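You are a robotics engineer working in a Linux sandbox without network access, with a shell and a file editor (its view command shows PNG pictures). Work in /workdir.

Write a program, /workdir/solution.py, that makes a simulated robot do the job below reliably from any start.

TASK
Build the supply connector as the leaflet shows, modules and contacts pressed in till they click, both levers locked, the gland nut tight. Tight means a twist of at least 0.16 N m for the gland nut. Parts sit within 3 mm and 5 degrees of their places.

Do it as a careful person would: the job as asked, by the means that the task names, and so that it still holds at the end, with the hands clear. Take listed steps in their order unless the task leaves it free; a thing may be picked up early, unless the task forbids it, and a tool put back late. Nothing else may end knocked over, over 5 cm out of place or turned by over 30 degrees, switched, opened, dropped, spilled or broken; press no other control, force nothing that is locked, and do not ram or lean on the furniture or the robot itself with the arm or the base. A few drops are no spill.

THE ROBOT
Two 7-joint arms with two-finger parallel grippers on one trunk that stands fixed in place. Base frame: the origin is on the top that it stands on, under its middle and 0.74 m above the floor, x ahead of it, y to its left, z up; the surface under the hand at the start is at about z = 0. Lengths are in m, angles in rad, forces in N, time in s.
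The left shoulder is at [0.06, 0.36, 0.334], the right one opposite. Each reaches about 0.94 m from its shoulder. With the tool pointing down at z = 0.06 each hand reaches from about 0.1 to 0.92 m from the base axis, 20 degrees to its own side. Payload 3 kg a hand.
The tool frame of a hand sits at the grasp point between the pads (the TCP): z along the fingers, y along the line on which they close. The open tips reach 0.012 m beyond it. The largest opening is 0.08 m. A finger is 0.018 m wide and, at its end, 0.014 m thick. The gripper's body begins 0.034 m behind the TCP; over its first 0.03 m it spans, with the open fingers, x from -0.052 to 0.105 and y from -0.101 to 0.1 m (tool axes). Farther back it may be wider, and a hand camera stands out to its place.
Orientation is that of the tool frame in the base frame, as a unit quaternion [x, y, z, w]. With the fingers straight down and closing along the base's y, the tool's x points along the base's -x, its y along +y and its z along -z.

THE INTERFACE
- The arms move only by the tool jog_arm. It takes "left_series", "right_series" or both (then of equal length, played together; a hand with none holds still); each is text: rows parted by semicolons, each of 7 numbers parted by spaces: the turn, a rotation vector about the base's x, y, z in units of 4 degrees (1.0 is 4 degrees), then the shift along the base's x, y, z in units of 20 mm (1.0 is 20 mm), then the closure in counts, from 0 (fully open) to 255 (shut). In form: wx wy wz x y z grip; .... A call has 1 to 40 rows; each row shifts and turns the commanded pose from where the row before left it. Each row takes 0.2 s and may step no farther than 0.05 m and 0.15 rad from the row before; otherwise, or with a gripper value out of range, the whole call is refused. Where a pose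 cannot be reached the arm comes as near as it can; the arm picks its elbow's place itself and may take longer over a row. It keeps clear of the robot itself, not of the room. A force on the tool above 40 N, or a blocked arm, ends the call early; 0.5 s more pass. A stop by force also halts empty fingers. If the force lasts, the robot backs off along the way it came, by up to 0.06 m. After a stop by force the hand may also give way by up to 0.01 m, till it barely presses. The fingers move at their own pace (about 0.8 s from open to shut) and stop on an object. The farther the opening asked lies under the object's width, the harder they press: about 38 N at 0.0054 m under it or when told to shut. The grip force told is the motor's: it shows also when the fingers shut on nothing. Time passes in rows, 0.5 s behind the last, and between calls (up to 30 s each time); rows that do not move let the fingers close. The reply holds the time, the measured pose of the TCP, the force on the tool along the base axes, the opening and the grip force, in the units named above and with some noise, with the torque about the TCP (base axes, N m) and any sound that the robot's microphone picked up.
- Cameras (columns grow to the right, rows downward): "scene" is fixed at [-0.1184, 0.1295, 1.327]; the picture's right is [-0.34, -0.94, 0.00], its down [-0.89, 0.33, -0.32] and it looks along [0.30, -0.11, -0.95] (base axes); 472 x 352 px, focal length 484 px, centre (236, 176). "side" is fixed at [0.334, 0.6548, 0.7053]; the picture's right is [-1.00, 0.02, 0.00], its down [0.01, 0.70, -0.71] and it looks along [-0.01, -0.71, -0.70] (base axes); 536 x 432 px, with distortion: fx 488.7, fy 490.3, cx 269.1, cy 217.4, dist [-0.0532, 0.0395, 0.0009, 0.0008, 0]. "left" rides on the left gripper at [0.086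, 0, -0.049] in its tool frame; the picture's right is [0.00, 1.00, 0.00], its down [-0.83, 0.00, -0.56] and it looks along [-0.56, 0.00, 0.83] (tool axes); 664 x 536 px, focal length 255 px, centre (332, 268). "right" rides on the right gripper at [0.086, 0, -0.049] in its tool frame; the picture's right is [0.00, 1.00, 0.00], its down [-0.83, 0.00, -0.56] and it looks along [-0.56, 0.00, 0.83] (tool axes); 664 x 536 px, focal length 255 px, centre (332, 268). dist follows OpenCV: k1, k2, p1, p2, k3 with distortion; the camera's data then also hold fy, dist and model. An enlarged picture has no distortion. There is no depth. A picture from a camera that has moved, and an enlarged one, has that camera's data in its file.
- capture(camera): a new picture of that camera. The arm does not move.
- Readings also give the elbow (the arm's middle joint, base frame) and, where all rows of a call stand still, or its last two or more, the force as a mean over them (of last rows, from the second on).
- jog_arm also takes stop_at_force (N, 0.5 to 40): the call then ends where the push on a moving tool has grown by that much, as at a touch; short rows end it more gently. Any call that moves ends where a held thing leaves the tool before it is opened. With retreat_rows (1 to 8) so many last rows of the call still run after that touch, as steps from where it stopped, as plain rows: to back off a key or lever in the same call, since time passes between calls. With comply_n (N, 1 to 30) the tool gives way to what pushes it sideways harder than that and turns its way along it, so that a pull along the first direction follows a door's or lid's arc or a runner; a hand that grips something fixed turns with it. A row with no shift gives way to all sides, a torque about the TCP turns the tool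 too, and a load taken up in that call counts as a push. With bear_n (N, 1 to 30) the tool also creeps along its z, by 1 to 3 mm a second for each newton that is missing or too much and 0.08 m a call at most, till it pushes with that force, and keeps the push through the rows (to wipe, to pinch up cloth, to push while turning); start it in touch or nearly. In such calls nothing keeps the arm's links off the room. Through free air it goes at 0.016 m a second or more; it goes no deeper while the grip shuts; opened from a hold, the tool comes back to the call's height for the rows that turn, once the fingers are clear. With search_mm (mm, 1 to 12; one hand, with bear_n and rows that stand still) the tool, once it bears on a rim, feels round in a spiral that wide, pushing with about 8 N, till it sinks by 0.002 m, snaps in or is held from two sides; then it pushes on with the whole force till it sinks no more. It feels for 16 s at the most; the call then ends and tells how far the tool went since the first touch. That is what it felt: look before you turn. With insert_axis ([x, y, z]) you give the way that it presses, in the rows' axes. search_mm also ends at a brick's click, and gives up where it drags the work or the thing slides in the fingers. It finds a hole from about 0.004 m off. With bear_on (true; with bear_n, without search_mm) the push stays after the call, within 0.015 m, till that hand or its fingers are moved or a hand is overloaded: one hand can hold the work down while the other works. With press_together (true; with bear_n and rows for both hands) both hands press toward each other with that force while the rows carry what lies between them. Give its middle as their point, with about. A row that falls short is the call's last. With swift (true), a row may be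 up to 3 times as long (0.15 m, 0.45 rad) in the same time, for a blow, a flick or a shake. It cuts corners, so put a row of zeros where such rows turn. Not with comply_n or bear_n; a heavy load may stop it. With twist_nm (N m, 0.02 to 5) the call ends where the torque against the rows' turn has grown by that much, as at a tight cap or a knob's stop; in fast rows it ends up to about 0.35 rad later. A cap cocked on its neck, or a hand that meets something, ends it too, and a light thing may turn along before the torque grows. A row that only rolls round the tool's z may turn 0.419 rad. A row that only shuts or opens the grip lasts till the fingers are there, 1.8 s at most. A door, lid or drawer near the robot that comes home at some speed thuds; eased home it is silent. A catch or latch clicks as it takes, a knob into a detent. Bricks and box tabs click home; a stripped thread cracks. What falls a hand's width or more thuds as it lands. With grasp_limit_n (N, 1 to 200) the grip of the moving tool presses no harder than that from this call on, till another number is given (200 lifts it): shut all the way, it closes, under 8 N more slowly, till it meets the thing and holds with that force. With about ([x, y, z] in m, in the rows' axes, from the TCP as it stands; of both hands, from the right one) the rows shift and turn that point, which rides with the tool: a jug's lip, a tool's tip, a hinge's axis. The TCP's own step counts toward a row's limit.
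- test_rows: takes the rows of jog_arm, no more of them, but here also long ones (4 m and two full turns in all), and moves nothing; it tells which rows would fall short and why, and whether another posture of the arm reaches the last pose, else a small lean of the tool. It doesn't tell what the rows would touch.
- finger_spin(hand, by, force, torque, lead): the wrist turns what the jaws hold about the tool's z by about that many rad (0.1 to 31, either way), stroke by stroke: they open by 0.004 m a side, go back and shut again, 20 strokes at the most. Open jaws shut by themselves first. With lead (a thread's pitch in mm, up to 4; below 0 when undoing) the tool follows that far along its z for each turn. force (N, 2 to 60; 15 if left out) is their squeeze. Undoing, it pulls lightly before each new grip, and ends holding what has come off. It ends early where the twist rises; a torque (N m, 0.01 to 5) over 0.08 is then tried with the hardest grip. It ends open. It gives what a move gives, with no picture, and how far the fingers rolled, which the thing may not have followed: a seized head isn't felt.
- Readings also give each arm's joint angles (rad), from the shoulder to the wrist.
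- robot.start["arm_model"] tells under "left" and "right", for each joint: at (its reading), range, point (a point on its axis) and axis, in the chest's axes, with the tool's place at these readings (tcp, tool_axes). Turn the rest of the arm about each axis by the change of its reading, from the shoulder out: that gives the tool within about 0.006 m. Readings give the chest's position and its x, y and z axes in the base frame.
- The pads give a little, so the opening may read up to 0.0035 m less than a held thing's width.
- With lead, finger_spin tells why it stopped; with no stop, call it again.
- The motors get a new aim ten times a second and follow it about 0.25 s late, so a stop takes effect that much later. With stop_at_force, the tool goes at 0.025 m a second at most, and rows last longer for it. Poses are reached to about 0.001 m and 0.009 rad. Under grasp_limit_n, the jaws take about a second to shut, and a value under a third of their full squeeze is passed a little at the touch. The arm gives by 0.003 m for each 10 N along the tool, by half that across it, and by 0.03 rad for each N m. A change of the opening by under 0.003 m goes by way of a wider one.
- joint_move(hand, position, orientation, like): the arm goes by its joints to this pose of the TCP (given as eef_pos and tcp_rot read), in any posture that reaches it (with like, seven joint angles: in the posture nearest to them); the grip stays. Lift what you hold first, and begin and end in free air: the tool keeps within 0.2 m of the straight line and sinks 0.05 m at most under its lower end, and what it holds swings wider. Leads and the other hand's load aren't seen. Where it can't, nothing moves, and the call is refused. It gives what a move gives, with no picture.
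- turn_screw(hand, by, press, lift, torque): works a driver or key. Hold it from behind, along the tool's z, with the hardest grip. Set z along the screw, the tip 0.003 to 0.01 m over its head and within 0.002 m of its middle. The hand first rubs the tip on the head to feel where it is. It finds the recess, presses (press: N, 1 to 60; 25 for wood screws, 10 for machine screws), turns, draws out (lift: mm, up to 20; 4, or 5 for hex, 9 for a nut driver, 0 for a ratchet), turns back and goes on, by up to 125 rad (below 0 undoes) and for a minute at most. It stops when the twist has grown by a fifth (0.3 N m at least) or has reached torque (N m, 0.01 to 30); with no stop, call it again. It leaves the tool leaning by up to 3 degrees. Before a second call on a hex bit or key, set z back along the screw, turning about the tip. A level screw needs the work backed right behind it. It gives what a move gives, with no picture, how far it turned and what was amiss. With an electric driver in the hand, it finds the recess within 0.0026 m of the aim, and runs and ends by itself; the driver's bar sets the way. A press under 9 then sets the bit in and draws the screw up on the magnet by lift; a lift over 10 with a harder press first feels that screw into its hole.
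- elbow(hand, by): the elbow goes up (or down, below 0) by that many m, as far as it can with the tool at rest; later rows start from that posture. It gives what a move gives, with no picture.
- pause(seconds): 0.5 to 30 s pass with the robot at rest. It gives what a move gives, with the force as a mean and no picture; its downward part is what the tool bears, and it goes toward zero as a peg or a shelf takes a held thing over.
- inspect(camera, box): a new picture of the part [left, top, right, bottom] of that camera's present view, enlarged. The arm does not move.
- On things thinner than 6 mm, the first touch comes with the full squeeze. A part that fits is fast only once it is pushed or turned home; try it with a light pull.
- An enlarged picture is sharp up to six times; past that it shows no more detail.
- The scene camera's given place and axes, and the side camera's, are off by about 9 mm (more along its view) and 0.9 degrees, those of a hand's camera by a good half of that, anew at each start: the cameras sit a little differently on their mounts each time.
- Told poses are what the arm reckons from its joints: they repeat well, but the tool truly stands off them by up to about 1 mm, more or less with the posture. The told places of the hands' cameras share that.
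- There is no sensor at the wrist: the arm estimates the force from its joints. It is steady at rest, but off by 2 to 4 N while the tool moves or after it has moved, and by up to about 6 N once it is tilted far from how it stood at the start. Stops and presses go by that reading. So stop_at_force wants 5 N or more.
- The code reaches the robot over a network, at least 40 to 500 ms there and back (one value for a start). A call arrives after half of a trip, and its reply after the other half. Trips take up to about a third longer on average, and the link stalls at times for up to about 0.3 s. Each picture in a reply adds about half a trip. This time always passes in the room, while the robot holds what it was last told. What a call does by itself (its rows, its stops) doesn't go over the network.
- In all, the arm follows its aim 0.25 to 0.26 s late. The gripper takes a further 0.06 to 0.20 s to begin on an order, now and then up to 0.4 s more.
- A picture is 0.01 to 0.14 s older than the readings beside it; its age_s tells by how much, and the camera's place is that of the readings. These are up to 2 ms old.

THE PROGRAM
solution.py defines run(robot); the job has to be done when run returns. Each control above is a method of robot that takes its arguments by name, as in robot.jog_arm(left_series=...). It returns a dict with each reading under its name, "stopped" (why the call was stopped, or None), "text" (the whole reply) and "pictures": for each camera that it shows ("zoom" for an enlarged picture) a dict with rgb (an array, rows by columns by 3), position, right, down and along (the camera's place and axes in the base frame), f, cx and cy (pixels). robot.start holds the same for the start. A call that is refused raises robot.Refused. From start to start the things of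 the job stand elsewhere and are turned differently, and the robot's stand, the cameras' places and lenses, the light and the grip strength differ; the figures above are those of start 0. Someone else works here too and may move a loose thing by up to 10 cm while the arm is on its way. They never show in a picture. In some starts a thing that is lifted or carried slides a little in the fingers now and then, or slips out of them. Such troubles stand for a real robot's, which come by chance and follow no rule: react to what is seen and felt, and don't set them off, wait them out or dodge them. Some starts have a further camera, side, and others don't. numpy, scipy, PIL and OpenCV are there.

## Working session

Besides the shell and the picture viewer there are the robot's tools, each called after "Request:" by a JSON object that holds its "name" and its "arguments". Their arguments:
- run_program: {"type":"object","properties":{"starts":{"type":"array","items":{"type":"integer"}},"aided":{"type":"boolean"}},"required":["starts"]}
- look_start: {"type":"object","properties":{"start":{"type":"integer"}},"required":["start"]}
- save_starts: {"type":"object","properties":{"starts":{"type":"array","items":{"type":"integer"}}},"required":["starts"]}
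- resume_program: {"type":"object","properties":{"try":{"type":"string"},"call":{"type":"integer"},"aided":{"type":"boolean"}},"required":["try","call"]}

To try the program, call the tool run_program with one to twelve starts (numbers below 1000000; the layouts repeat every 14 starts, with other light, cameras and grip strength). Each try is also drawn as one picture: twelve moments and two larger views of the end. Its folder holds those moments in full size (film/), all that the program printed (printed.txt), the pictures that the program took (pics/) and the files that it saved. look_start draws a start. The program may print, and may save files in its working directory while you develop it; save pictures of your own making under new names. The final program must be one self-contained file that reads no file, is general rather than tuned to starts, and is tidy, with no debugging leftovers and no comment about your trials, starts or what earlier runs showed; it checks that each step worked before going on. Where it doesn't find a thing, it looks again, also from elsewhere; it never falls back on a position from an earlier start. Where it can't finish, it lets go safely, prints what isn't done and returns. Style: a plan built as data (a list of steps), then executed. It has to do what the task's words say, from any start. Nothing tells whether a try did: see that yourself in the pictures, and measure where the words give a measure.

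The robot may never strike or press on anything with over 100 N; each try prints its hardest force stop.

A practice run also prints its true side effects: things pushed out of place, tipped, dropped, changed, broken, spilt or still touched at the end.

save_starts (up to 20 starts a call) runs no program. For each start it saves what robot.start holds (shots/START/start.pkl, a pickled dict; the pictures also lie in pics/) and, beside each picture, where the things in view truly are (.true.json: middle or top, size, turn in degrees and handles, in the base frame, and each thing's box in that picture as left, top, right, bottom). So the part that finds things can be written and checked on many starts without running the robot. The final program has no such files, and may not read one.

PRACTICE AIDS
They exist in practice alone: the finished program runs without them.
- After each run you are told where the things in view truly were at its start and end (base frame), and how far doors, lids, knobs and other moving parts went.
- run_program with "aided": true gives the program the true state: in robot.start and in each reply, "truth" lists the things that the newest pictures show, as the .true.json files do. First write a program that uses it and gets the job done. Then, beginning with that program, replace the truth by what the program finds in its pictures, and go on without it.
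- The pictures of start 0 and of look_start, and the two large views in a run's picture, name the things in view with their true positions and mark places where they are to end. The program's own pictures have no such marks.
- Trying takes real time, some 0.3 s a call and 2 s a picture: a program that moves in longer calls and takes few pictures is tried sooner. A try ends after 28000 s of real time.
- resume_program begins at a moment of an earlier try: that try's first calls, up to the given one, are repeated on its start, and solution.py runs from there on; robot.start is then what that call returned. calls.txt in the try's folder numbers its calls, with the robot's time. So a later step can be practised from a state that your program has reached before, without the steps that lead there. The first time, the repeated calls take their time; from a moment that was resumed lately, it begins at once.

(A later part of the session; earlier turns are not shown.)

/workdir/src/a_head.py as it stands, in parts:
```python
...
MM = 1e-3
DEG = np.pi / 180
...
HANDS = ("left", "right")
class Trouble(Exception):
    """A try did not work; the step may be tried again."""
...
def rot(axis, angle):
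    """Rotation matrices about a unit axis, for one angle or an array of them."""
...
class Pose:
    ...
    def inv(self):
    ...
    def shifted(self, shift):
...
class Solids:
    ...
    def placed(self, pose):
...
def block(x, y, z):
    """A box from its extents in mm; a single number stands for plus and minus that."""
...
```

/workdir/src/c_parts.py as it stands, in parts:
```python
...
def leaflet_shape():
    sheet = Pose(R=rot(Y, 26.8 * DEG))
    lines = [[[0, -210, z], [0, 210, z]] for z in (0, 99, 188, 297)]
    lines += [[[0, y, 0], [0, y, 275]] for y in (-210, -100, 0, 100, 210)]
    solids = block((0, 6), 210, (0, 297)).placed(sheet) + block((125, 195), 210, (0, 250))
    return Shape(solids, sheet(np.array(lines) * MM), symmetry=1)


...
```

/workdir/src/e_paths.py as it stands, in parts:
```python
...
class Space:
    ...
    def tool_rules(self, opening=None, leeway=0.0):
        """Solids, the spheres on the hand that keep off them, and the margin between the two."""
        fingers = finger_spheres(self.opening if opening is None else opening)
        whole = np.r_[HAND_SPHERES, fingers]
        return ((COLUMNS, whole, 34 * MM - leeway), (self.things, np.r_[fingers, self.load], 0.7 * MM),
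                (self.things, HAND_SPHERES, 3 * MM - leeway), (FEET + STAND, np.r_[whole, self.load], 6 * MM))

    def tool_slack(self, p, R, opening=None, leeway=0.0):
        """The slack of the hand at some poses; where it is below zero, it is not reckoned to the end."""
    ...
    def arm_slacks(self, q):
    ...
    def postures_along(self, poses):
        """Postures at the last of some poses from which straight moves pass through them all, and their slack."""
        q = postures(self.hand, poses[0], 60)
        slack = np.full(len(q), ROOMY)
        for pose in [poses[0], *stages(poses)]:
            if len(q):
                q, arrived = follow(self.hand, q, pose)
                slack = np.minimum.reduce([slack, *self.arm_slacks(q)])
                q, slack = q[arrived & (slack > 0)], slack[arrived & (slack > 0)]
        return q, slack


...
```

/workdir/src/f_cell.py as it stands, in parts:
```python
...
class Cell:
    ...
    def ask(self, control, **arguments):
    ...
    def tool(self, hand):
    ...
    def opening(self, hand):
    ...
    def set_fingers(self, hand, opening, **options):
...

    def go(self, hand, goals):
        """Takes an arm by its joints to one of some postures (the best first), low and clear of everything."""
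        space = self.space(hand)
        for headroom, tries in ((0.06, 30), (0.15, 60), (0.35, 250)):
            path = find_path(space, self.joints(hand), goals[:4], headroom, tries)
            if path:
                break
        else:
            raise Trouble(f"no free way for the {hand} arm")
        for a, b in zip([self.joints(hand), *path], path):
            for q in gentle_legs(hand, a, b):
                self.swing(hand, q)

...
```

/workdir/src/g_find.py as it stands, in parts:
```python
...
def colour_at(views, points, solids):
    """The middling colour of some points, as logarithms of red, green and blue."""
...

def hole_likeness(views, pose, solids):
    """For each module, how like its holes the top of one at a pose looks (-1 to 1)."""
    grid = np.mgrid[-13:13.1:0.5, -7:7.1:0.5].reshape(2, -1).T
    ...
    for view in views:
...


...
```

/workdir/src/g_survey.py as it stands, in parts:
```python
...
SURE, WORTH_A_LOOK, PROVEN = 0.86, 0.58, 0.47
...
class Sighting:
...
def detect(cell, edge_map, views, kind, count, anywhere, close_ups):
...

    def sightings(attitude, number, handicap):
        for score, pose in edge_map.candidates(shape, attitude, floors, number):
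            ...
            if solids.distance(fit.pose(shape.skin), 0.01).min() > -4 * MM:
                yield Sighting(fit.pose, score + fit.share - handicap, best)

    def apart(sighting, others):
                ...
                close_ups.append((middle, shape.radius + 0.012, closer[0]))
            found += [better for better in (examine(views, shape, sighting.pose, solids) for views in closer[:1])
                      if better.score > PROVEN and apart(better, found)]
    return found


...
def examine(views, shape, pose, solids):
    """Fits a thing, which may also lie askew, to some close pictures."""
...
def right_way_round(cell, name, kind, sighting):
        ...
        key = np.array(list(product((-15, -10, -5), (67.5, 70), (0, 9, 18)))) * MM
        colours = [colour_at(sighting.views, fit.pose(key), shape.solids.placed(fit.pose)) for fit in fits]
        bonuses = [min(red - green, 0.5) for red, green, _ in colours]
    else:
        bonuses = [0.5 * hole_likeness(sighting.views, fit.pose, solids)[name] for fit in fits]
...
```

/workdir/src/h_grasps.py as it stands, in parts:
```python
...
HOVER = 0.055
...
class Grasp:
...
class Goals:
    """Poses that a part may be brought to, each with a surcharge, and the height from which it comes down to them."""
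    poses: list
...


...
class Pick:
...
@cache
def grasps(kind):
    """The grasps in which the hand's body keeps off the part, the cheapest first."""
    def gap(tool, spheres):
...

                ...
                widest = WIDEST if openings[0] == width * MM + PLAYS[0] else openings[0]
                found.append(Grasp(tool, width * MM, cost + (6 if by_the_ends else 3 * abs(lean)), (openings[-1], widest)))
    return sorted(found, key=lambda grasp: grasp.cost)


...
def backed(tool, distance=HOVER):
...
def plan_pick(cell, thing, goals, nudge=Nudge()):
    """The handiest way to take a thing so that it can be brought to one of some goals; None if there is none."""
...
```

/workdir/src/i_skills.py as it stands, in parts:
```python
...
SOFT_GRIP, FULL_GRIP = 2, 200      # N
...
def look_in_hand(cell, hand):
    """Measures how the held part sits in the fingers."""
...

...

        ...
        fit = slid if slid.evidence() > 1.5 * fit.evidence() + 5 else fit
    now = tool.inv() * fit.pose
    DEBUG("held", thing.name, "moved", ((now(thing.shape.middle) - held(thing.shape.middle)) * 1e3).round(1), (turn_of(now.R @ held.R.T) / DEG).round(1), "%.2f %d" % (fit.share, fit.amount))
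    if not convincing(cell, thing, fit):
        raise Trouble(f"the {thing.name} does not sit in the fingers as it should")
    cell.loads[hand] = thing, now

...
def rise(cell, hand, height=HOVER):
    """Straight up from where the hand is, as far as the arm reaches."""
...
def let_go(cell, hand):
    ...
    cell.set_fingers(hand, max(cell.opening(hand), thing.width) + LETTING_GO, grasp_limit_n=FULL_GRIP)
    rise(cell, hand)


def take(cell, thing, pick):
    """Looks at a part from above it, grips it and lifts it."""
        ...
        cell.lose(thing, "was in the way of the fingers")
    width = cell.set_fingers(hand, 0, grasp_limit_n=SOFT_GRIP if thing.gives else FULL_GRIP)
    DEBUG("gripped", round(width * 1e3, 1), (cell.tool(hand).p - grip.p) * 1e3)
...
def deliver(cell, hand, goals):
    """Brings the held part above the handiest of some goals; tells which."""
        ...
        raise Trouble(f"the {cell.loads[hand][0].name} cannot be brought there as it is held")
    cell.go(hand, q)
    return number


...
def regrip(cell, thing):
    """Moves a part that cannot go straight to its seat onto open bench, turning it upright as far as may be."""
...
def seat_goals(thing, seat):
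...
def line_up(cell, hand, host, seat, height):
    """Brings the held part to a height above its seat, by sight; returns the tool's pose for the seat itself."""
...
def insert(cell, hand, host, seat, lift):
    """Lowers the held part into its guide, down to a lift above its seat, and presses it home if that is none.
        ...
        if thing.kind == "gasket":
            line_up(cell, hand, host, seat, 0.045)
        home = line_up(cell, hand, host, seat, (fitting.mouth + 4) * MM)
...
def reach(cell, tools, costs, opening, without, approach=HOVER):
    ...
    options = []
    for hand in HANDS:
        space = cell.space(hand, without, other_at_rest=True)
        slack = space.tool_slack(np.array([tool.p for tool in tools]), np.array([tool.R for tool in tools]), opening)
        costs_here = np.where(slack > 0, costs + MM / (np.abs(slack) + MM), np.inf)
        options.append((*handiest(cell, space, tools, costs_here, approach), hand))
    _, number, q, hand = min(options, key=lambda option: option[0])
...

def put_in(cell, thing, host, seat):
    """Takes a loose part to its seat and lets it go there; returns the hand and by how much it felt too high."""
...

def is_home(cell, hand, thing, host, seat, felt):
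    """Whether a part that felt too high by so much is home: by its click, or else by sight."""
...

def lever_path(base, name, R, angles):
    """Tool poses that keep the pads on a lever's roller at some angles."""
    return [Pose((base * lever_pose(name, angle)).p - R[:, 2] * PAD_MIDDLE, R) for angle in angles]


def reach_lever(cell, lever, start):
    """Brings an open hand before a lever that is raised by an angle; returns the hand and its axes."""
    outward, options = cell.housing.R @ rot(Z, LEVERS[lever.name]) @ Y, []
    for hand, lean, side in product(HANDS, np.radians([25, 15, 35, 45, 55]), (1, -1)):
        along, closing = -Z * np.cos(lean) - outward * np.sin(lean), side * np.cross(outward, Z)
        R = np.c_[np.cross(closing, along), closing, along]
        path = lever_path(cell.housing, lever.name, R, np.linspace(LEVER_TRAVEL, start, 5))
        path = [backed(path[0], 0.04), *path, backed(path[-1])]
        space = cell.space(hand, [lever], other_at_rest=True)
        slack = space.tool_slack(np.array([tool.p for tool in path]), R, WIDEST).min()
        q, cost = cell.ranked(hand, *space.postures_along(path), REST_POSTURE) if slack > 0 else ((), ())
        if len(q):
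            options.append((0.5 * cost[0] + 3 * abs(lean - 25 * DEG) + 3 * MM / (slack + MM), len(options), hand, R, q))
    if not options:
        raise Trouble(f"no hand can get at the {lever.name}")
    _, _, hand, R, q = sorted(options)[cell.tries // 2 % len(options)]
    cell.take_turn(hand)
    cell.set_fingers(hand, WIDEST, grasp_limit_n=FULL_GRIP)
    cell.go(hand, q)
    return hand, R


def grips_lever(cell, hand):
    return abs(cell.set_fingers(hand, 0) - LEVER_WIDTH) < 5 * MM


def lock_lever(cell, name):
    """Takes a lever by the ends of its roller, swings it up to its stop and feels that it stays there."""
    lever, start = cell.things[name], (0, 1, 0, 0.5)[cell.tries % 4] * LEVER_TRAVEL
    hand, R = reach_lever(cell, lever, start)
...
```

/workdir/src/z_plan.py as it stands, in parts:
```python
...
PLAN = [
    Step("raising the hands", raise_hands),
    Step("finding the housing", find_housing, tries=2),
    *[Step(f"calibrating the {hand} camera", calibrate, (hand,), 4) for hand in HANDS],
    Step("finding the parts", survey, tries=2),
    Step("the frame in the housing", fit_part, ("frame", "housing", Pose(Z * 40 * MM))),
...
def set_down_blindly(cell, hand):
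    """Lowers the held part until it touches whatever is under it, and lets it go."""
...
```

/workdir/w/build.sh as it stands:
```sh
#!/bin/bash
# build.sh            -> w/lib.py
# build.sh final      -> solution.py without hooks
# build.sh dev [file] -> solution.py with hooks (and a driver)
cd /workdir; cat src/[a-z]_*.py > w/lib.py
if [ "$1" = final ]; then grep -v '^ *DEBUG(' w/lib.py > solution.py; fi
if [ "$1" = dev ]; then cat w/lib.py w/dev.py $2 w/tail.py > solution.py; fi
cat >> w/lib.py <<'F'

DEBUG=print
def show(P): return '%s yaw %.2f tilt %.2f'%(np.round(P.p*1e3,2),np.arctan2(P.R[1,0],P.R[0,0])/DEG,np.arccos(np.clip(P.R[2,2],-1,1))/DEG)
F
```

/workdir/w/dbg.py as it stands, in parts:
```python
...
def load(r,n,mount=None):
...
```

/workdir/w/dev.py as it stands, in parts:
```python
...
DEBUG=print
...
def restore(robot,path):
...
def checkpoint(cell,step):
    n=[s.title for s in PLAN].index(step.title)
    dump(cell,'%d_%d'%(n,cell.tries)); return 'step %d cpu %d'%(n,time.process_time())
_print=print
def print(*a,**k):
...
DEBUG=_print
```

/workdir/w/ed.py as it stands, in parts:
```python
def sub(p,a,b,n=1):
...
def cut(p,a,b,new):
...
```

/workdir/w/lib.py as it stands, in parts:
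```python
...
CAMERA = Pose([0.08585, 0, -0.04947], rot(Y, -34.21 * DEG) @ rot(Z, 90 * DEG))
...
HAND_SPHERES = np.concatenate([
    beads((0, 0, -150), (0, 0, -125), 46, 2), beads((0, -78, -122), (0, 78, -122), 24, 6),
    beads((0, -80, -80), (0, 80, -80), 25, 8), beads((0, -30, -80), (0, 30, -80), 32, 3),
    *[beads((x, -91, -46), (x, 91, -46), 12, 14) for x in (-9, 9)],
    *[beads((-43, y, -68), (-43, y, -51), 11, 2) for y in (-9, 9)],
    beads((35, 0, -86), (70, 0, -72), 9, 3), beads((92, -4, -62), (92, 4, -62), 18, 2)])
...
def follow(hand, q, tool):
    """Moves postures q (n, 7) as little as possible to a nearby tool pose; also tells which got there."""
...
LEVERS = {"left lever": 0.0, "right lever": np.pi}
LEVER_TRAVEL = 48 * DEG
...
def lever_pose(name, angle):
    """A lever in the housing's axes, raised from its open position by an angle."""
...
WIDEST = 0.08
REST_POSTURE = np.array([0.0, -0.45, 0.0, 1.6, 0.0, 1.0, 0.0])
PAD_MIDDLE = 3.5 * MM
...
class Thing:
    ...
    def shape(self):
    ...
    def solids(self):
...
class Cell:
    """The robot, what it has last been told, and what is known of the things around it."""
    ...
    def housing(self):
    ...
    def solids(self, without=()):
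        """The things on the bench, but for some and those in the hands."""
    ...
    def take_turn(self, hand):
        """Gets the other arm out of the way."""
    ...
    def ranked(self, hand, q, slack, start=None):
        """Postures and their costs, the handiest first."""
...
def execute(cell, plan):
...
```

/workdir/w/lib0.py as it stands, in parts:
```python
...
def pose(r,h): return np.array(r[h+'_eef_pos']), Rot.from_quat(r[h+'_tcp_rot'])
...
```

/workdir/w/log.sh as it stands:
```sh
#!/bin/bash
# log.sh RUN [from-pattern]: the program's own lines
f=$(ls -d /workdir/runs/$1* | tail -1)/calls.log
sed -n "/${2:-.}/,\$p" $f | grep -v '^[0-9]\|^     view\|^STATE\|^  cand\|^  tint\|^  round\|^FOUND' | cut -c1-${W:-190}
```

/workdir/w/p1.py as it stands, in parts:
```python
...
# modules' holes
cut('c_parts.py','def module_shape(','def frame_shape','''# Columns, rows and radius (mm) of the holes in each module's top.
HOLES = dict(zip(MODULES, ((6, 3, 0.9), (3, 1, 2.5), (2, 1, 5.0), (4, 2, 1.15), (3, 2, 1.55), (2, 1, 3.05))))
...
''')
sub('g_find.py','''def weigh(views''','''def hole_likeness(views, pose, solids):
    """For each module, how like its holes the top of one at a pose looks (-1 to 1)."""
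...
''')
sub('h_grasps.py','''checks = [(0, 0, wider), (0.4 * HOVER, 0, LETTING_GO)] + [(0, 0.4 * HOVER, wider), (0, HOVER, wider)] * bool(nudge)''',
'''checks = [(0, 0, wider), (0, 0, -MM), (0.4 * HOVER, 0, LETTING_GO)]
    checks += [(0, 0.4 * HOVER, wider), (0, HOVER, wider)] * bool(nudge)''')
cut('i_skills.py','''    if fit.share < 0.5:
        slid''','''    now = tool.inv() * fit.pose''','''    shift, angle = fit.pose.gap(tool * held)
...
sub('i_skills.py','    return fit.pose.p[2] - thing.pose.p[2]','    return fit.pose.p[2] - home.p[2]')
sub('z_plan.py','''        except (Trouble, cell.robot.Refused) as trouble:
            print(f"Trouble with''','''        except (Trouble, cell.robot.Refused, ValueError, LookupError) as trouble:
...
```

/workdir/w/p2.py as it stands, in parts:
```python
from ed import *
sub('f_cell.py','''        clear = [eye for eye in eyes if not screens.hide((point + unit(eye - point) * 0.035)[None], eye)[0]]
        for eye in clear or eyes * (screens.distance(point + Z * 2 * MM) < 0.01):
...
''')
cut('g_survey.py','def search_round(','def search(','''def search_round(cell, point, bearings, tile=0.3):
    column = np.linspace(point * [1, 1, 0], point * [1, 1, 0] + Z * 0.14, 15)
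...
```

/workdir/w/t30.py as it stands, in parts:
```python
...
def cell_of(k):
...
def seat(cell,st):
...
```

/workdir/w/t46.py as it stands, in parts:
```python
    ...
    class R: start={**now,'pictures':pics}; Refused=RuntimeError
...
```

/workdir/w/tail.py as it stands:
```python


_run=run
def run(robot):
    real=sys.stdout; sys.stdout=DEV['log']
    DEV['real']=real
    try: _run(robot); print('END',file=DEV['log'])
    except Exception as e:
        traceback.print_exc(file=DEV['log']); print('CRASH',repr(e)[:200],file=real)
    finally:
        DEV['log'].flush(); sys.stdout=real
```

```bash
cd /workdir/w; cat > e.py <<'E'
from ed import *
sub('c_parts.py','block((0, 6), 210, (0, 297)).placed(sheet)','block((0, 90), 210, (0, 297)).placed(sheet)')
# near-singular postures
sub('e_paths.py','''                q, arrived = follow(self.hand, q, pose)
                slack = np.minimum.reduce([slack, *self.arm_slacks(q)])
''','''                before, (q, arrived) = q, follow(self.hand, q, pose)
                calm = (0.35 - np.abs(q - before).max(1)) * 0.2     # near a singular posture, the joints race
                slack = np.minimum.reduce([slack, calm, *self.arm_slacks(q)])
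''')
# waiting for the grip
sub('f_cell.py','''    def go(self, hand, goals):''','''    def grip(self, hand, force):
        """Shuts the fingers with a force and waits until they have come to rest; returns their opening."""
        self.set_fingers(hand, 0, grasp_limit_n=force)
        for _ in range(8 if force < 8 else 0):
            before = self.opening(hand)
            self.ask("pause", seconds=1.0)
            if abs(before - self.opening(hand)) < 0.3 * MM:
                break
        return self.opening(hand)

    def go(self, hand, goals):''')
sub('i_skills.py','cell.set_fingers(hand, 0, grasp_limit_n=SOFT_GRIP if thing.gives else FULL_GRIP)','cell.grip(hand, SOFT_GRIP if thing.gives else FULL_GRIP)')
# the near end of the gasket
sub('h_grasps.py','''@cache
def grasps(kind):''','''def shows_both_ends(held):
    """Whether the hand's camera has both ends of a gasket in its picture."""
    ends = (CAMERA.inv() * held)(np.array([[0, 86, 6], [0, -86, 6]]) * MM)
    return (np.abs(ends[:, 1]) < ends[:, 2]).all()


@cache
def grasps(kind):''')
sub('h_grasps.py','''                found.append(Grasp(tool, width * MM, cost + (6 if by_the_ends else 3 * abs(lean)), (openings[-1], widest)))''',
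'''                cost += (6 if by_the_ends else 3 * abs(lean)) + 3 * (kind == "gasket" and not shows_both_ends(tool.inv()))
                found.append(Grasp(tool, width * MM, cost, (openings[-1], widest)))''')
sub('i_skills.py','''    now = tool.inv() * fit.pose
''','''    now = tool.inv() * fit.pose
    if thing.gives and not shows_both_ends(held):
        now = now * Pose(-Y * (held.inv() * now).p[1])
''')
sub('i_skills.py','''def take(cell, thing, pick):''','''def take(cell, thing, pick, lift=HOVER):''')
sub('i_skills.py','''    rise(cell, hand)
    look_in_hand(cell, hand)
''','''    rise(cell, hand, lift)
    look_in_hand(cell, hand)
''')
sub('i_skills.py','line_up(cell, hand, host, seat, 0.045)','line_up(cell, hand, host, seat, 0.04)')
cut('i_skills.py','def put_in(','def is_home(','''def encircles(thing, seat):
    """Whether a part is the gasket and lies round the modules, where it must not be swung about."""
    offset = seat.inv() * thing.pose
    return thing.kind == "gasket" and np.hypot(*offset.p[:2]) < 0.015 and offset.p[2] < 0.05 and abs(offset.R[1, 1]) > 0.95


def put_in(cell, thing, host, seat):
    """Takes a loose part to its seat and lets it go there; returns the hand and by how much it felt too high."""
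    goals, in_place = seat_goals(thing, host.pose * seat), encircles(thing, host.pose * seat)
    if in_place:
        alike = np.array([pose.gap(thing.pose)[1] < 0.5 for pose in goals.poses])
        goals = Goals(list(compress(goals.poses, alike)), goals.surcharges[alike], HOVER)
    for _ in range(3):
        pick = plan_pick(cell, thing, goals)
        if pick or in_place:
            break
        regrip(cell, thing)
    if not pick:
        raise Trouble(f"no grip takes the {thing.name} to its seat")
    take(cell, thing, pick, 0.02 if in_place else HOVER)
    if in_place:
        goal = host.pose.inv() * min(seat_goals(thing, host.pose * seat).poses[2::4], key=lambda pose: pose.gap(pick.pose)[1])
    else:
        goal = host.pose.inv() * goals.poses[deliver(cell, pick.hand, goals)]
    cell.clicks, lift = 0, round(goal.p[2] - seat.p[2], 4)
    felt = insert(cell, pick.hand, host, goal.shifted(-Z * lift), lift)
    let_go(cell, pick.hand)
    return pick.hand, felt


''')
E
python e.py; sed -n 1,30p ../src/a_head.py
```

```text
"""Builds the supply connector shown on the leaflet with a two-armed robot.

The hand cameras are calibrated on the housing, the bench is surveyed, and the
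plan (PLAN, at the end) is carried out step by step. Every part is found by
fitting its shape to the edges in the pictures, is looked at again in the
fingers before it is fitted, and is checked in its place afterwards.
Lengths are in m, angles in rad, unless a name or a comment says otherwise.
"""
from dataclasses import dataclass, field
from functools import cache
from itertools import product

import cv2
import numpy as np
from scipy import ndimage
from scipy.optimize import least_squares, linear_sum_assignment
from scipy.spatial.transform import Rotation

MM = 1e-3
DEG = np.pi / 180
X, Y, Z = np.eye(3)
HANDS = ("left", "right")


class Trouble(Exception):
    """A try did not work; the step may be tried again."""


class Lost(Trouble):
    """A part is no longer where it was thought to be."""
```

```bash
cd /workdir/w; cat > e.py <<'E'
from ed import *
sub('a_head.py','from itertools import product','from itertools import compress, product')
cut('i_skills.py','def put_in(','def is_home(','''def put_in(cell, thing, host, seat):
    """Takes a loose part to its seat and lets it go there; returns the hand and by how much it felt too high."""
    goals = seat_goals(thing, host.pose * seat)
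    if encircles(thing, host.pose * seat):
        alike = np.array([pose.gap(thing.pose)[1] < 0.5 for pose in goals.poses])
        goals = Goals(list(compress(goals.poses, alike)), goals.surcharges[alike], 0.0)
    for _ in range(3):
        pick = plan_pick(cell, thing, goals)
        if pick or not goals.approach:
            break
        regrip(cell, thing)
    if not pick:
        raise Trouble(f"no grip takes the {thing.name} to its seat")
    take(cell, thing, pick, HOVER if goals.approach else 0.02)
    goal = host.pose.inv() * goals.poses[deliver(cell, pick.hand, goals)]
    cell.clicks, lift = 0, round(goal.p[2] - seat.p[2], 4)
    felt = insert(cell, pick.hand, host, goal.shifted(-Z * lift), lift)
    let_go(cell, pick.hand)
    return pick.hand, felt


''')
sub('i_skills.py','''    cell.go(hand, q)
    return number
''','''    if goals.approach:
        cell.go(hand, q)
    return number
''')
sub('h_grasps.py','''    """Poses that a part may be brought to, each with a surcharge, and the height from which it comes down to them."""''',
'''    """Poses that a part may be brought to, each with a surcharge.

    It comes down to them from the height of its approach; with none, it is above them already.
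    """''')
sub('z_plan.py','''    for hand in HANDS:
        for _ in range(3):
''','''    for hand in HANDS:
        if cell.loads[hand] and cell.loads[hand][0].gives and cell.opening(hand) > 0.054:
            set_down_blindly(cell, hand)    # round the modules the gasket springs back, and slips if it is drawn off
        for _ in range(3):
''')
sub('g_survey.py','''    def sightings(attitude, number, handicap):''','''    def vetted(sighting):
        if kind == "gasket":
            ring = np.array(list(product((-26, 26), range(-80, 81, 5), [3]))) * MM
            sighting.score += 0.1 if redness(sighting.views, sighting.pose(ring), solids) > 0.35 else -0.3
        return sighting

    def sightings(attitude, number, handicap):''')
sub('g_survey.py','yield Sighting(fit.pose, score + fit.share - handicap, best)','yield vetted(Sighting(fit.pose, score + fit.share - handicap, best))')
sub('g_survey.py','''            found += [better for better in (examine(views, shape, sighting.pose, solids) for views in closer[:1])
                      if better.score > PROVEN and apart(better, found)]
''','''            for views in closer[:1]:
                better = vetted(examine(views, shape, sighting.pose, solids))
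                found += [better] * bool(better.score > PROVEN and apart(better, found))
''')
sub('g_survey.py','''        colours = [colour_at(sighting.views, fit.pose(key), shape.solids.placed(fit.pose)) for fit in fits]
        bonuses = [min(red - green, 0.5) for red, green, _ in colours]
''','''        bonuses = [min(redness(sighting.views, fit.pose(key), shape.solids.placed(fit.pose)), 0.5) for fit in fits]
''')
sub('g_find.py','''def hole_likeness(''','''def redness(views, points, solids):
    red, green, _ = colour_at(views, points, solids)
    return red - green


def hole_likeness(''')
# lever
cut('i_skills.py','def lever_path(','def grips_lever(','''def lever_path(base, name, R, angles):
    """Tool poses that keep the pads on a lever's roller at some angles; a hand that isn't level stays further back."""
    depth = PAD_MIDDLE + 0.025 * abs(R[2, 1])
    return [Pose((base * lever_pose(name, angle)).p - R[:, 2] * depth, R) for angle in angles]


def reach_lever(cell, lever, start):
    """Brings an open hand before a lever that is raised by an angle; returns the hand and its axes.

    Close to the foot of an arm the hand has to tip sideways.
    """
    outward, options = cell.housing.R @ rot(Z, LEVERS[lever.name]) @ Y, []
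    for hand, lean, side, tip in product(HANDS, np.radians([25, 15, 35, 45, 55]), (1, -1), np.radians([0, 6, -6])):
        along, closing = -Z * np.cos(lean) - outward * np.sin(lean), side * np.cross(outward, Z)
        R = np.c_[np.cross(closing, along), closing, along] @ rot(X, tip)
        path = lever_path(cell.housing, lever.name, R, np.linspace(LEVER_TRAVEL, start, 5))
        path = [backed(path[0], 0.04), *path, backed(path[-1])]
        space = cell.space(hand, [lever], other_at_rest=True)
        slack = space.tool_slack(np.array([tool.p for tool in path]), R, WIDEST, 5 * MM * bool(tip)).min()
        q, cost = cell.ranked(hand, *space.postures_along(path), REST_POSTURE) if slack > 0 else ((), ())
        if len(q):
            cost = 0.5 * cost[0] + 3 * abs(lean - 25 * DEG) + 30 * abs(tip) + 3 * MM / (slack + MM)
            options.append((cost, len(options), hand, R, q))
    if not options:
        raise Trouble(f"no hand can get at the {lever.name}")
    _, _, hand, R, q = sorted(options)[cell.tries // 2 % len(options)]
    DEBUG("lever", hand, R[:, 2], R[:, 1], [round(option[0], 1) for option in sorted(options)])
    cell.take_turn(hand)
    cell.set_fingers(hand, WIDEST, grasp_limit_n=FULL_GRIP)
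    cell.go(hand, q)
    return hand, R


''')
sub('e_paths.py','(self.things, HAND_SPHERES, 3 * MM - leeway)','(self.things, HAND_SPHERES, max(3 * MM - leeway, -MM))')
E
python e.py; ./build.sh; sed -i "s/return 'step %d cpu %d'%(n,time.process_time())/import resource; return 'step %d cpu %d rss %d'%(n,time.process_time(),resource.getrusage(0).ru_maxrss\/1024)/" dev.py
cat > t64.py <<'E'
from t30 import *
import sys,time
lib.DEBUG=print
Cell.take_turn=lambda *a:None; Cell.set_fingers=lambda *a,**k:None; Cell.go=lambda *a:None
for k in range(14):
    cell=cell_of(k)
    for st in PLAN[5:16]: seat(cell,st)
    print('layout',k,cell.housing.p); t=time.time()
    for name in LEVERS:
        try: reach_lever(cell,cell.things[name],0)
        except Trouble as e: print(e)
        cell.things[name].pose=cell.housing*lever_pose(name,LEVER_TRAVEL)
    print(round(time.time()-t,1))
E
python t64.py | sed 's/np.float64//g' | cut -c1-150
```

```text
layout 0 [0.255 0.02  0.   ]
lever right [ 0.     -0.4226 -0.9063] [1. 0. 0.] [(1.5), (1.9), (2.7), (3.0), (3.5), (3.6), (5.2), (5.3), (5.4), (5.7), (5.8), (5.9), (6.0), (6.0), (6
lever left [ 0.      0.4226 -0.9063] [-1.  0.  0.] [(1.4), (1.7), (2.1), (2.4), (3.1), (3.2), (4.0), (5.1), (5.1), (5.3), (5.5), (5.6), (5.7), (5.7), 
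2.2
layout 1 [ 0.255 -0.18   0.   ]
lever right [ 0.     -0.4226 -0.9063] [1. 0. 0.] [(1.4), (1.5), (1.9), (2.1), (2.4), (2.4), (2.6), (2.6), (5.1), (5.1), (5.1), (5.2), (5.6), (5.6), (5
lever right [-0.1045  0.4203 -0.9013] [-0.9945 -0.0442  0.0947] [(5.7), (6.4), (7.3), (7.4)]
1.6
layout 2 [ 0.255 -0.08   0.   ]
lever right [ 0.     -0.4226 -0.9063] [1. 0. 0.] [(1.4), (1.6), (1.9), (2.2), (2.4), (2.5), (2.8), (2.8), (4.7), (4.7), (5.1), (5.1), (5.2), (5.4), (5
lever left [ 0.      0.4226 -0.9063] [-1.  0.  0.] [(2.7), (2.8), (5.3), (5.5), (6.1), (6.1), (6.5), (6.8), (7.0), (7.3)]
2.1
layout 3 [ 0.255 -0.18   0.   ]
lever right [ 0.     -0.4226 -0.9063] [1. 0. 0.] [(1.4), (1.5), (1.9), (2.1), (2.4), (2.6), (3.9), (4.1), (5.1), (5.1), (5.1), (5.2), (5.6), (5.6), (5
lever right [-0.1045  0.4203 -0.9013] [-0.9945 -0.0442  0.0947] [(5.7), (6.4), (7.3), (7.4)]
1.7
layout 4 [ 0.255 -0.18   0.   ]
lever right [ 0.     -0.4226 -0.9063] [1. 0. 0.] [(1.4), (1.5), (1.9), (2.1), (2.4), (2.4), (2.6), (2.6), (5.1), (5.1), (5.1), (5.2), (5.6), (5.6), (5
lever right [-0.1045  0.4203 -0.9013] [-0.9945 -0.0442  0.0947] [(5.7), (6.4), (7.3), (7.4)]
1.8
layout 5 [ 0.255 -0.18   0.   ]
lever right [ 0.     -0.4226 -0.9063] [1. 0. 0.] [(1.4), (1.5), (1.9), (2.1), (2.4), (2.6), (5.1), (5.1), (5.1), (5.2), (5.6), (5.6), (5.6), (5.7), (5
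lever right [-0.1045  0.4203 -0.9013] [-0.9945 -0.0442  0.0947] [(5.7), (6.4), (7.3), (7.4)]
1.7
layout 6 [ 0.255 -0.18   0.   ]
lever right [ 0.     -0.4226 -0.9063] [1. 0. 0.] [(1.4), (1.5), (1.9), (2.1), (2.4), (2.6), (2.9), (3.1), (5.1), (5.1), (5.1), (5.2), (5.6), (5.6), (5
lever right [-0.1045  0.4203 -0.9013] [-0.9945 -0.0442  0.0947] [(5.7), (6.4), (7.3), (7.4)]
1.8
layout 7 [ 0.255 -0.08   0.   ]
lever right [ 0.     -0.4226 -0.9063] [1. 0. 0.] [(1.4), (1.6), (1.9), (2.2), (2.4), (2.5), (2.8), (2.8), (5.1), (5.1), (5.2), (5.4), (5.6), (5.6), (5
lever left [ 0.      0.4226 -0.9063] [-1.  0.  0.] [(2.7), (2.8), (5.3), (5.5), (6.1), (6.1), (6.5), (6.6), (7.0), (7.1)]
2.3
layout 8 [ 0.255 -0.03   0.   ]
lever right [ 0.     -0.4226 -0.9063] [1. 0. 0.] [(1.4), (1.7), (2.0), (2.3), (2.5), (2.9), (2.9), (3.0), (5.1), (5.1), (5.3), (5.6), (5.6), (5.6), (5
lever left [ 0.      0.4226 -0.9063] [-1.  0.  0.] [(1.6), (2.0), (2.9), (3.2), (3.2), (5.2), (5.3), (5.5), (5.7), (6.0), (6.1), (6.1), (6.1), (6.1), 
2.3
layout 9 [ 0.255 -0.03   0.   ]
lever right [ 0.     -0.4226 -0.9063] [1. 0. 0.] [(1.4), (1.7), (2.0), (2.3), (2.5), (2.9), (2.9), (3.0), (5.1), (5.1), (5.3), (5.6), (5.6), (5.6), (5
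lever left [ 0.      0.4226 -0.9063] [-1.  0.  0.] [(1.6), (2.0), (2.9), (3.2), (5.2), (5.3), (5.5), (5.7), (6.0), (6.1), (6.1), (6.1), (6.3), (6.6), 
2.3
layout 10 [0.255 0.02  0.   ]
lever right [ 0.     -0.4226 -0.9063] [1. 0. 0.] [(1.5), (1.9), (2.7), (3.0), (3.5), (3.6), (5.2), (5.3), (5.4), (5.7), (5.8), (5.9), (6.0), (6.0), (6
lever left [ 0.      0.4226 -0.9063] [-1.  0.  0.] [(1.4), (1.7), (2.1), (2.4), (3.1), (3.2), (4.0), (5.1), (5.1), (5.3), (5.5), (5.6), (5.7), (5.7), 
2.2
layout 11 [ 0.255 -0.08   0.   ]
lever right [ 0.     -0.4226 -0.9063] [1. 0. 0.] [(1.4), (1.6), (1.9), (2.2), (2.4), (2.5), (2.8), (2.8), (5.1), (5.1), (5.2), (5.4), (5.6), (5.6), (5
lever left [ 0.      0.4226 -0.9063] [-1.  0.  0.] [(2.7), (2.8), (5.3), (5.5), (6.1), (6.1), (6.5), (6.6), (7.0), (7.1)]
2.2
layout 12 [ 0.255 -0.08   0.   ]
lever right [ 0.     -0.4226 -0.9063] [1. 0. 0.] [(1.4), (1.6), (1.9), (2.0), (2.2), (2.3), (2.5), (2.8), (3.2), (3.2), (5.1), (5.1), (5.2), (5.4), (5
lever left [ 0.      0.4226 -0.9063] [-1.  0.  0.] [(2.7), (2.8), (5.3), (5.5), (6.1), (6.1), (6.5), (6.6), (7.0), (7.1)]
2.2
layout 13 [ 0.255 -0.03   0.   ]
lever right [ 0.     -0.4226 -0.9063] [1. 0. 0.] [(1.4), (1.7), (2.0), (2.3), (2.5), (2.9), (2.9), (3.0), (5.1), (5.1), (5.3), (5.6), (5.6), (5.6), (5
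lever left [ 0.      0.4226 -0.9063] [-1.  0.  0.] [(1.6), (2.0), (2.8), (2.9), (3.2), (5.2), (5.3), (5.5), (5.7), (6.0), (6.1), (6.1), (6.1), (6.1), 
2.3
```

```bash
cd /workdir/w; echo "def run(robot): execute(restore(robot,'/workdir/runs/041_start71/s17_0.pkl'), PLAN[17:])" > r.py; ./build.sh dev w/r.py; (python t31.py 0 1 2 3 4 5 6 7 8 9 10 11 12 13 > t31.out 2>&1 &)
```

```text
(no output)
```

Request:
{"name": "resume_program", "arguments": {"try": "041_start71", "call": 426}}

```text
start 71: the program ran to its end; ended at 928 s after 100 calls; force stops 0; side effects: none; picture: runs/043_start71/film.png
truly, at the start (base frame, m): module frame middle [0.379, -0.127, 0.009], turned -77.0 degrees; red gasket middle [0.218, -0.478, 0.013], turned -78.0 degrees; connector hood middle [0.386, -0.585, 0.04], turned 124.0 degrees; blue gland plug middle [0.214, -0.61, 0.012], turned 105.0 degrees; beige signal module middle [0.385, 0.045, 0.018], turned 37.0 degrees; blue air module middle [0.391, 0.192, 0.018], turned -156.0 degrees; black power module middle [0.051, 0.169, 0.018], turned 45.0 degrees; green data module middle [0.114, -0.032, 0.018], turned 116.0 degrees; orange motor module middle [0.46, -0.124, 0.018], turned 27.0 degrees; white coax module middle [0.444, 0.019, 0.018], turned -96.0 degrees; power contact middle [0.157, -0.156, 0.017], turned -80.0 degrees; power contact middle [0.183, -0.356, 0.017], turned 63.0 degrees; gland nut middle [0.222, -0.71, 0.013], turned 2.0 degrees; connector leaflet middle [0.607, -0.157, 0.133], turned -89.0 degrees; gasket rest middle [0.218, -0.478, 0.005], turned -78.0 degrees; right locking lever middle [0.255, -0.283, 0.027], turned to 48.0 degrees (shut 0.0, open 48.0)
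truly, at the end (base frame, m): red gasket middle [0.255, -0.18, 0.039], turned -90.0 degrees; connector hood middle [0.255, -0.18, 0.082], turned 89.0 degrees; blue gland plug middle [0.255, -0.18, 0.12], turned 4.0 degrees; gland nut middle [0.255, -0.18, 0.123], turned 119.0 degrees
truly, parts that move: right locking lever turns from 0 (shut) to 48 (open) degrees: 48 at the start, 0 to 48 on the way, 0.2 at the end; left locking lever turns from 0 (shut) to 48 (open) degrees: 0.2 at the start, 0.2 to 0.2 on the way, 0.2 at the end
The connector is built.
```

```bash
cd /workdir/w; W=200 ./log.sh 043 | head -50; grep -c "out of reach" ../runs/043_start71/calls.log; cat t31.out
```

```text
===== locking the right lever 0 step 17 cpu 0 rss 100
lever right [-0.105   0.4202 -0.9013] [-0.9945 -0.0454  0.0947] [np.float64(5.7), np.float64(6.4), np.float64(7.3), np.float64(7.5)]
host housing [ 254.85 -177.9    -0.41] yaw 0.11 tilt 0.00 moved [ 0.1  1.8 -0.4] 0.56 182
swung [-0.1  0.3 -1.1] [ 0.1  2.8 -6.5] 0.0673 48.0 stopped in row 10 (right hand): the force on the tool changed by as much as was asked; the commanded pose now lies on the row's line, as far along a
===== the plug in the hood 0 step 18 cpu 0 rss 126
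pick plug ('right', '[ 0.   -0.91 26.38] yaw 90.00 tilt 165.00', 35, np.float64(3.9), Nudge(skew=0.0, offset=0.0, leeway=0.0))
loose plug [ 214.26 -609.02   -0.78] yaw 42.12 tilt 0.00 moved [ 0.7  1.1 -0.8] 0.89 84
gripped 17.3 [ 0.3293 -0.4114  0.7023]
held plug moved [-0.4  0.5 -0.6] [-1.4  0.1 -0.5] 0.79 78
EXC 457 joint_move it found no way there; nothing moved
EXC from [-0.354, -0.173, 0.145, 2.833, -1.389, 0.061, -0.199] to [-0.165, -0.252, 0.355, 2.812, -2.017, -0.173, -0.286]  feet links ['331@29', '398@0', '174@0', '239@29'] hand 185@29 stand links ['24
held plug moved [-0.2 -0.   0.2] [-0.   0.1  0. ] 0.74 82
host hood [ 256.23 -179.02   42.28] yaw 0.04 tilt 0.00 moved [1.5 0.7 0.3] 0.80 316
held plug moved [ 0.2  0.  -0.1] [0.  0.2 0. ] 0.74 78
host hood [ 256.28 -179.16   41.97] yaw 0.03 tilt 0.00 moved [ 1.6  0.6 -0. ] 0.78 288
in [-0.7  0.   4.1] [-1.4 -2.3  1.1] lift 3.3
host hood [ 256.94 -178.45   41.87] yaw 0.19 tilt 0.00 moved [ 2.2  1.3 -0.1] 0.78 253
push 8 [ 0.6 -0.3 -0.5] [2.3 0.8 3.6] 0
pressed -0.5 [2.3 0.8 3.6] 0
host hood [ 256.8  -178.84   42.05] yaw 0.16 tilt 0.00 moved [2.1 0.9 0. ] 0.74 169
seated plug [ 256.99 -178.96  107.31] yaw 0.18 tilt 0.00 [ 0.2 -0.1 -0.7] 0.68 63 clicks 0
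===== the nut on the hood 0 step 19 cpu 7 rss 144
pick nut ('right', '[ 0.    0.91 14.88] yaw 90.00 tilt 165.00', 50, np.float64(4.0), Nudge(skew=0.0, offset=0.0, leeway=0.0))
loose nut [ 221.6  -709.25   -0.29] yaw 2.03 tilt 0.00 moved [-0.3  1.1 -0.3] 0.75 116
gripped 33.5 [-0.4682  0.3462  0.9107]
held nut moved [-0.3 -0.2 -0.2] [ 0.2  0.4 -0.1] 0.74 99
EXC 495 joint_move it found no way there; nothing moved
EXC from [-0.628, 0.225, -0.323, 2.861, 0.466, -0.168, 0.133] to [0.297, -0.017, -0.28, 2.828, 1.567, -0.28, -1.062]  feet links ['332@0', '349@0', '190@0', '161@0'] hand 180@29 stand links ['308@29',
held nut moved [-0.2  0.   0.1] [-0.  -0.1  0. ] 0.73 99
host hood [ 255.76 -179.32   42.12] yaw 0.19 tilt 0.00 moved [1.  0.4 0.1] 0.68 260
held nut moved [ 0.1  0.  -0.1] [-0.1  0.1 -0.1] 0.70 99
host hood [ 255.68 -179.2    42.02] yaw 0.21 tilt 0.00 moved [1.  0.5 0. ] 0.69 244
in [-0.8 -0.4 -0. ] [-0.8 -1.4  2.5] lift -0.0
host hood [ 256.07 -179.18   41.63] yaw 0.18 tilt 0.00 moved [ 1.3  0.6 -0.4] 0.88 61
seated nut [ 255.79 -179.26  114.54] yaw 0.18 tilt 0.00 [-0.3 -0.1  0.5] 0.79 118 clicks 0
===== tightening the nut 0 step 20 cpu 12 rss 144
host hood [ 256.46 -178.48   41.79] yaw 0.14 tilt 0.00 moved [ 1.7  1.2 -0.2] 0.87 170
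nut [ 0.01 -0.22 72.65] yaw -0.11 tilt 0.00 0.75
spun [-2.1 -0.6 -3.8] -2.068 0.1, -0.02, -0.16]
right_opening: 0.0385
right_grasp_force: 0.1
right_joint angles: [-0.012, -0.45, 0.007, 1.602, 0.009, 0.998, -0.005]
right_elbow: [-0.0031, -0.3589, 0.6539]
chest position: [0.0, 0.0, 0.334]
chest axes: [[1.0, 0.0, 0.0], [0.0, 1.0, 0.0], [0.0, 0.0, 1.0]]
head pan, tilt: [-0.367, 1.143]
fingers rolled: 18.518
strokes: 8
stopped: the twist at the wrist rose to the torque asked for
spun [-2.5 -0.4 -4.1] -2.091 0.15, -0.07, -0.26]
0
0 fram:l0/w38+16/l0(11s) beig:r0/w30+16/l0 blue:l0/w30+16/l0 blac:r0/w30+16/l0 gree:r0/w30+16/l0 oran:r30/w30+16/l0 whit:l0/w30+16/l0 firs:l0/w11+16/l0(8s) seco:l0/w11+16/l0(5s) gask:l15/w57+16/l5(3s) hood:r0/w55+16/l0 plug:l0/w18+16/l2(4s) nut:r0/w34+16/l0(3s)
1 fram:l0/w38+16/l0 beig:l0/w30+16/l0 blue:l0/w30+16/l0 blac:s0,0RE[r15/w18+16]l0/w30+16/l0(14s) gree:l15/w30+16/l0 oran:l0/w30+16/l0 whit:s0,0RE[l0/w18+16]l0/w30+16/l0 firs:l0/w11+16/l0(3s) seco:l35/w11+16/l0(3s) gask:r15/w57+16/l5 hood:r15/w55+16/l0 plug:r15/w18+16/l3(6s) nut:r15/w34+16/l0
2 fram:l0/w38+16/l0 beig:r30/w18+16/l0 blue:l0/w30+16/l7 blac:r0/w30+16/l0 gree:l0/w30+16/l0 oran:l0/w30+16/l0 whit:r15/w30+16/l0 firs:l0/w11+16/l0(3s) seco:l0/w11+16/l0(3s) gask:l15/w57+16/l5 hood:r0/w55+16/l0 plug:l15/w18+16/l3 nut:r0/w34+16/l0(3s)
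3 fram:l0/w38+16/l0 beig:l15/w30+16/l0 blue:l0/w30+16/l0 blac:l0/w30+16/l0 gree:l0/w30+16/l0 oran:l0/w30+16/l0 whit:l0/w30+16/l0 firs:l0/w11+16/l0(5s) seco:r0/w11+16/l0(7s) gask:r15/w57+16/l5 hood:r15/w55+16/l0 plug:r15/w18+16/l3(7s) nut:r15/w34+16/l0
4 fram:l0/w38+16/l0 beig:l0/w30+16/l0 blue:l0/w30+16/l0 blac:l0/w30+16/l0 gree:s-17,0RE[r35/w30+16]l0/w30+16/l0 oran:l15/w30+16/l0 whit:l0/w30+16/l0 firs:l0/w11+16/l0(4s) seco:l15/w11+16/l0 gask:r15/w57+16/l5 hood:l15/w55+16/l0 plug:r15/w18+16/l3(4s) nut:r15/w34+16/l0(3s)
5 fram:l0/w38+16/l0 beig:l0/w30+16/l0 blue:l0/w30+16/l0 blac:r0/w30+16/l0 gree:l0/w30+16/l0 oran:l0/w30+16/l0 whit:l0/w30+16/l0 firs:l0/w11+16/l0(4s) seco:r15/w11+16/l0(3s) gask:s0,0RE[r0/w5+16]r0/w57+16/l7(8s) hood:r15/w55+16/l0 plug:r15/w18+16/l3(6s) nut:r15/w34+16/l0(3s)
6 fram:l0/w38+16/l0 beig:l50/w30+16/l2 blue:l60/w30+16/l0 blac:l0/w30+16/l0 gree:l0/w30+16/l0 oran:s0,0RE[l0/w18+16]l0/w30+16/l0(5s) whit:l0/w30+16/l0 firs:l0/w11+16/l0(3s) seco:l30/w11+16/l0(3s) gask:r15/w57+16/l5 hood:r35/w55+16/l0 plug:r15/w18+16/l3(5s) nut:r15/w34+16/l0(3s)
```

```bash
cd /workdir/w; cat > mkr.py <<'E'
"mkr.py RUN:TAG:END ... -> driver that resumes whichever state fits"
import sys,glob,pickle
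rows=[]
for a in sys.argv[1:]:
    r,tag,end=a.split(':'); d=sorted(glob.glob(f'/workdir/runs/{r}*'))[-1]; p=f'{d}/s{tag}.pkl'
    s=pickle.load(open(p,'rb')); rows.append((p,int(tag.split('_')[0]),int(end),s[3]['left_joint angles']+s[3]['right_joint angles'],s[3]['clock'])); print(d.split('/')[-1],'call',s[1])
open('/workdir/w/r.py','w').write(f'''ROWS={rows!r}
def run(robot):
    p,a,b,q,t=min(ROWS,key=lambda r:abs(r[4]-robot.start['clock']))
    execute(restore(robot,p), PLAN[a:b])
''')
E
python mkr.py 041_start76:14_0:21 041_start82:14_0:16 041_start82:14_1:15 041_start77:14_0:15; ./build.sh dev w/r.py; cat t31.out | tail -7
```

```text
041_start76 call 345
041_start82 call 334
041_start82 call 414
041_start77 call 371
0 fram:l0/w38+16/l0(11s) beig:r0/w30+16/l0 blue:l0/w30+16/l0 blac:r0/w30+16/l0 gree:r0/w30+16/l0 oran:r30/w30+16/l0 whit:l0/w30+16/l0 firs:l0/w11+16/l0(8s) seco:l0/w11+16/l0(5s) gask:l15/w57+16/l5(3s) hood:r0/w55+16/l0 plug:l0/w18+16/l2(4s) nut:r0/w34+16/l0(3s)
1 fram:l0/w38+16/l0 beig:l0/w30+16/l0 blue:l0/w30+16/l0 blac:s0,0RE[r15/w18+16]l0/w30+16/l0(14s) gree:l15/w30+16/l0 oran:l0/w30+16/l0 whit:s0,0RE[l0/w18+16]l0/w30+16/l0 firs:l0/w11+16/l0(3s) seco:l35/w11+16/l0(3s) gask:r15/w57+16/l5 hood:r15/w55+16/l0 plug:r15/w18+16/l3(6s) nut:r15/w34+16/l0
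2 fram:l0/w38+16/l0 beig:r30/w18+16/l0 blue:l0/w30+16/l7 blac:r0/w30+16/l0 gree:l0/w30+16/l0 oran:l0/w30+16/l0 whit:r15/w30+16/l0 firs:l0/w11+16/l0(3s) seco:l0/w11+16/l0(3s) gask:l15/w57+16/l5 hood:r0/w55+16/l0 plug:l15/w18+16/l3 nut:r0/w34+16/l0(3s)
3 fram:l0/w38+16/l0 beig:l15/w30+16/l0 blue:l0/w30+16/l0 blac:l0/w30+16/l0 gree:l0/w30+16/l0 oran:l0/w30+16/l0 whit:l0/w30+16/l0 firs:l0/w11+16/l0(5s) seco:r0/w11+16/l0(7s) gask:r15/w57+16/l5 hood:r15/w55+16/l0 plug:r15/w18+16/l3(7s) nut:r15/w34+16/l0
4 fram:l0/w38+16/l0 beig:l0/w30+16/l0 blue:l0/w30+16/l0 blac:l0/w30+16/l0 gree:s-17,0RE[r35/w30+16]l0/w30+16/l0 oran:l15/w30+16/l0 whit:l0/w30+16/l0 firs:l0/w11+16/l0(4s) seco:l15/w11+16/l0 gask:r15/w57+16/l5 hood:l15/w55+16/l0 plug:r15/w18+16/l3(4s) nut:r15/w34+16/l0(3s)
5 fram:l0/w38+16/l0 beig:l0/w30+16/l0 blue:l0/w30+16/l0 blac:r0/w30+16/l0 gree:l0/w30+16/l0 oran:l0/w30+16/l0 whit:l0/w30+16/l0 firs:l0/w11+16/l0(4s) seco:r15/w11+16/l0(3s) gask:s0,0RE[r0/w5+16]r0/w57+16/l7(8s) hood:r15/w55+16/l0 plug:r15/w18+16/l3(6s) nut:r15/w34+16/l0(3s)
6 fram:l0/w38+16/l0 beig:l50/w30+16/l2 blue:l60/w30+16/l0 blac:l0/w30+16/l0 gree:l0/w30+16/l0 oran:s0,0RE[l0/w18+16]l0/w30+16/l0(5s) whit:l0/w30+16/l0 firs:l0/w11+16/l0(3s) seco:l30/w11+16/l0(3s) gask:r15/w57+16/l5 hood:r35/w55+16/l0 plug:r15/w18+16/l3(5s) nut:r15/w34+16/l0(3s)
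```

Request:
{"name": "resume_program", "arguments": {"try": "041_start76", "call": 345}}

```text
start 76: the program ran to its end; ended at 1033 s after 188 calls; force stops 0; side effects: none; picture: runs/044_start76/film.png
truly, at the start (base frame, m): module frame middle [0.417, -0.077, 0.009], turned -122.0 degrees; red gasket middle [0.161, -0.481, 0.013], turned -98.0 degrees; connector hood middle [0.246, -0.683, 0.04], turned 27.0 degrees; blue gland plug middle [0.471, -0.393, 0.012], turned -49.0 degrees; beige signal module middle [0.375, 0.076, 0.009], turned 25.0 degrees; blue air module middle [0.07, -0.049, 0.018], turned 12.0 degrees; black power module middle [0.435, 0.23, 0.018], turned 0.0 degrees; green data module middle [0.303, 0.222, 0.022], turned -4.0 degrees; orange motor module middle [0.056, 0.097, 0.018], turned -48.0 degrees; white coax module middle [0.374, 0.021, 0.018], turned 72.0 degrees; power contact middle [0.459, 0.047, 0.017], turned -148.0 degrees; power contact middle [0.15, -0.226, 0.017], turned 168.0 degrees; gland nut middle [0.375, -0.527, 0.013], turned 95.0 degrees; connector leaflet middle [0.604, -0.099, 0.133], turned -93.0 degrees; contact rack middle [0.37, -0.265, 0.009], turned -90.0 degrees; right locking lever middle [0.255, -0.283, 0.027], turned to 48.0 degrees (shut 0.0, open 48.0)
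truly, at the end (base frame, m): module frame middle [0.256, -0.177, 0.049], turned -90.0 degrees; red gasket middle [0.255, -0.18, 0.039], turned -90.0 degrees; connector hood middle [0.255, -0.18, 0.082], turned 89.0 degrees; blue gland plug middle [0.255, -0.18, 0.12], turned 180.0 degrees; beige signal module middle [0.256, -0.129, 0.061], turned -90.0 degrees; blue air module middle [0.256, -0.15, 0.061], turned -90.0 degrees; black power module middle [0.256, -0.17, 0.061], turned -90.0 degrees; green data module middle [0.256, -0.191, 0.061], turned 90.0 degrees; orange motor module middle [0.256, -0.212, 0.061], turned 90.0 degrees; white coax module middle [0.256, -0.232, 0.061], turned 90.0 degrees; power contact middle [0.249, -0.17, 0.081], turned -118.0 degrees; power contact middle [0.263, -0.171, 0.08], turned -162.0 degrees; gland nut middle [0.255, -0.18, 0.123], turned 179.0 degrees
truly, parts that move: right locking lever turns from 0 (shut) to 48 (open) degrees: 48 at the start, -0 to 48 on the way, 0.2 at the end; left locking lever turns from 0 (shut) to 48 (open) degrees: 48 at the start, 0 to 48 on the way, 0 at the end
The connector is built.
```

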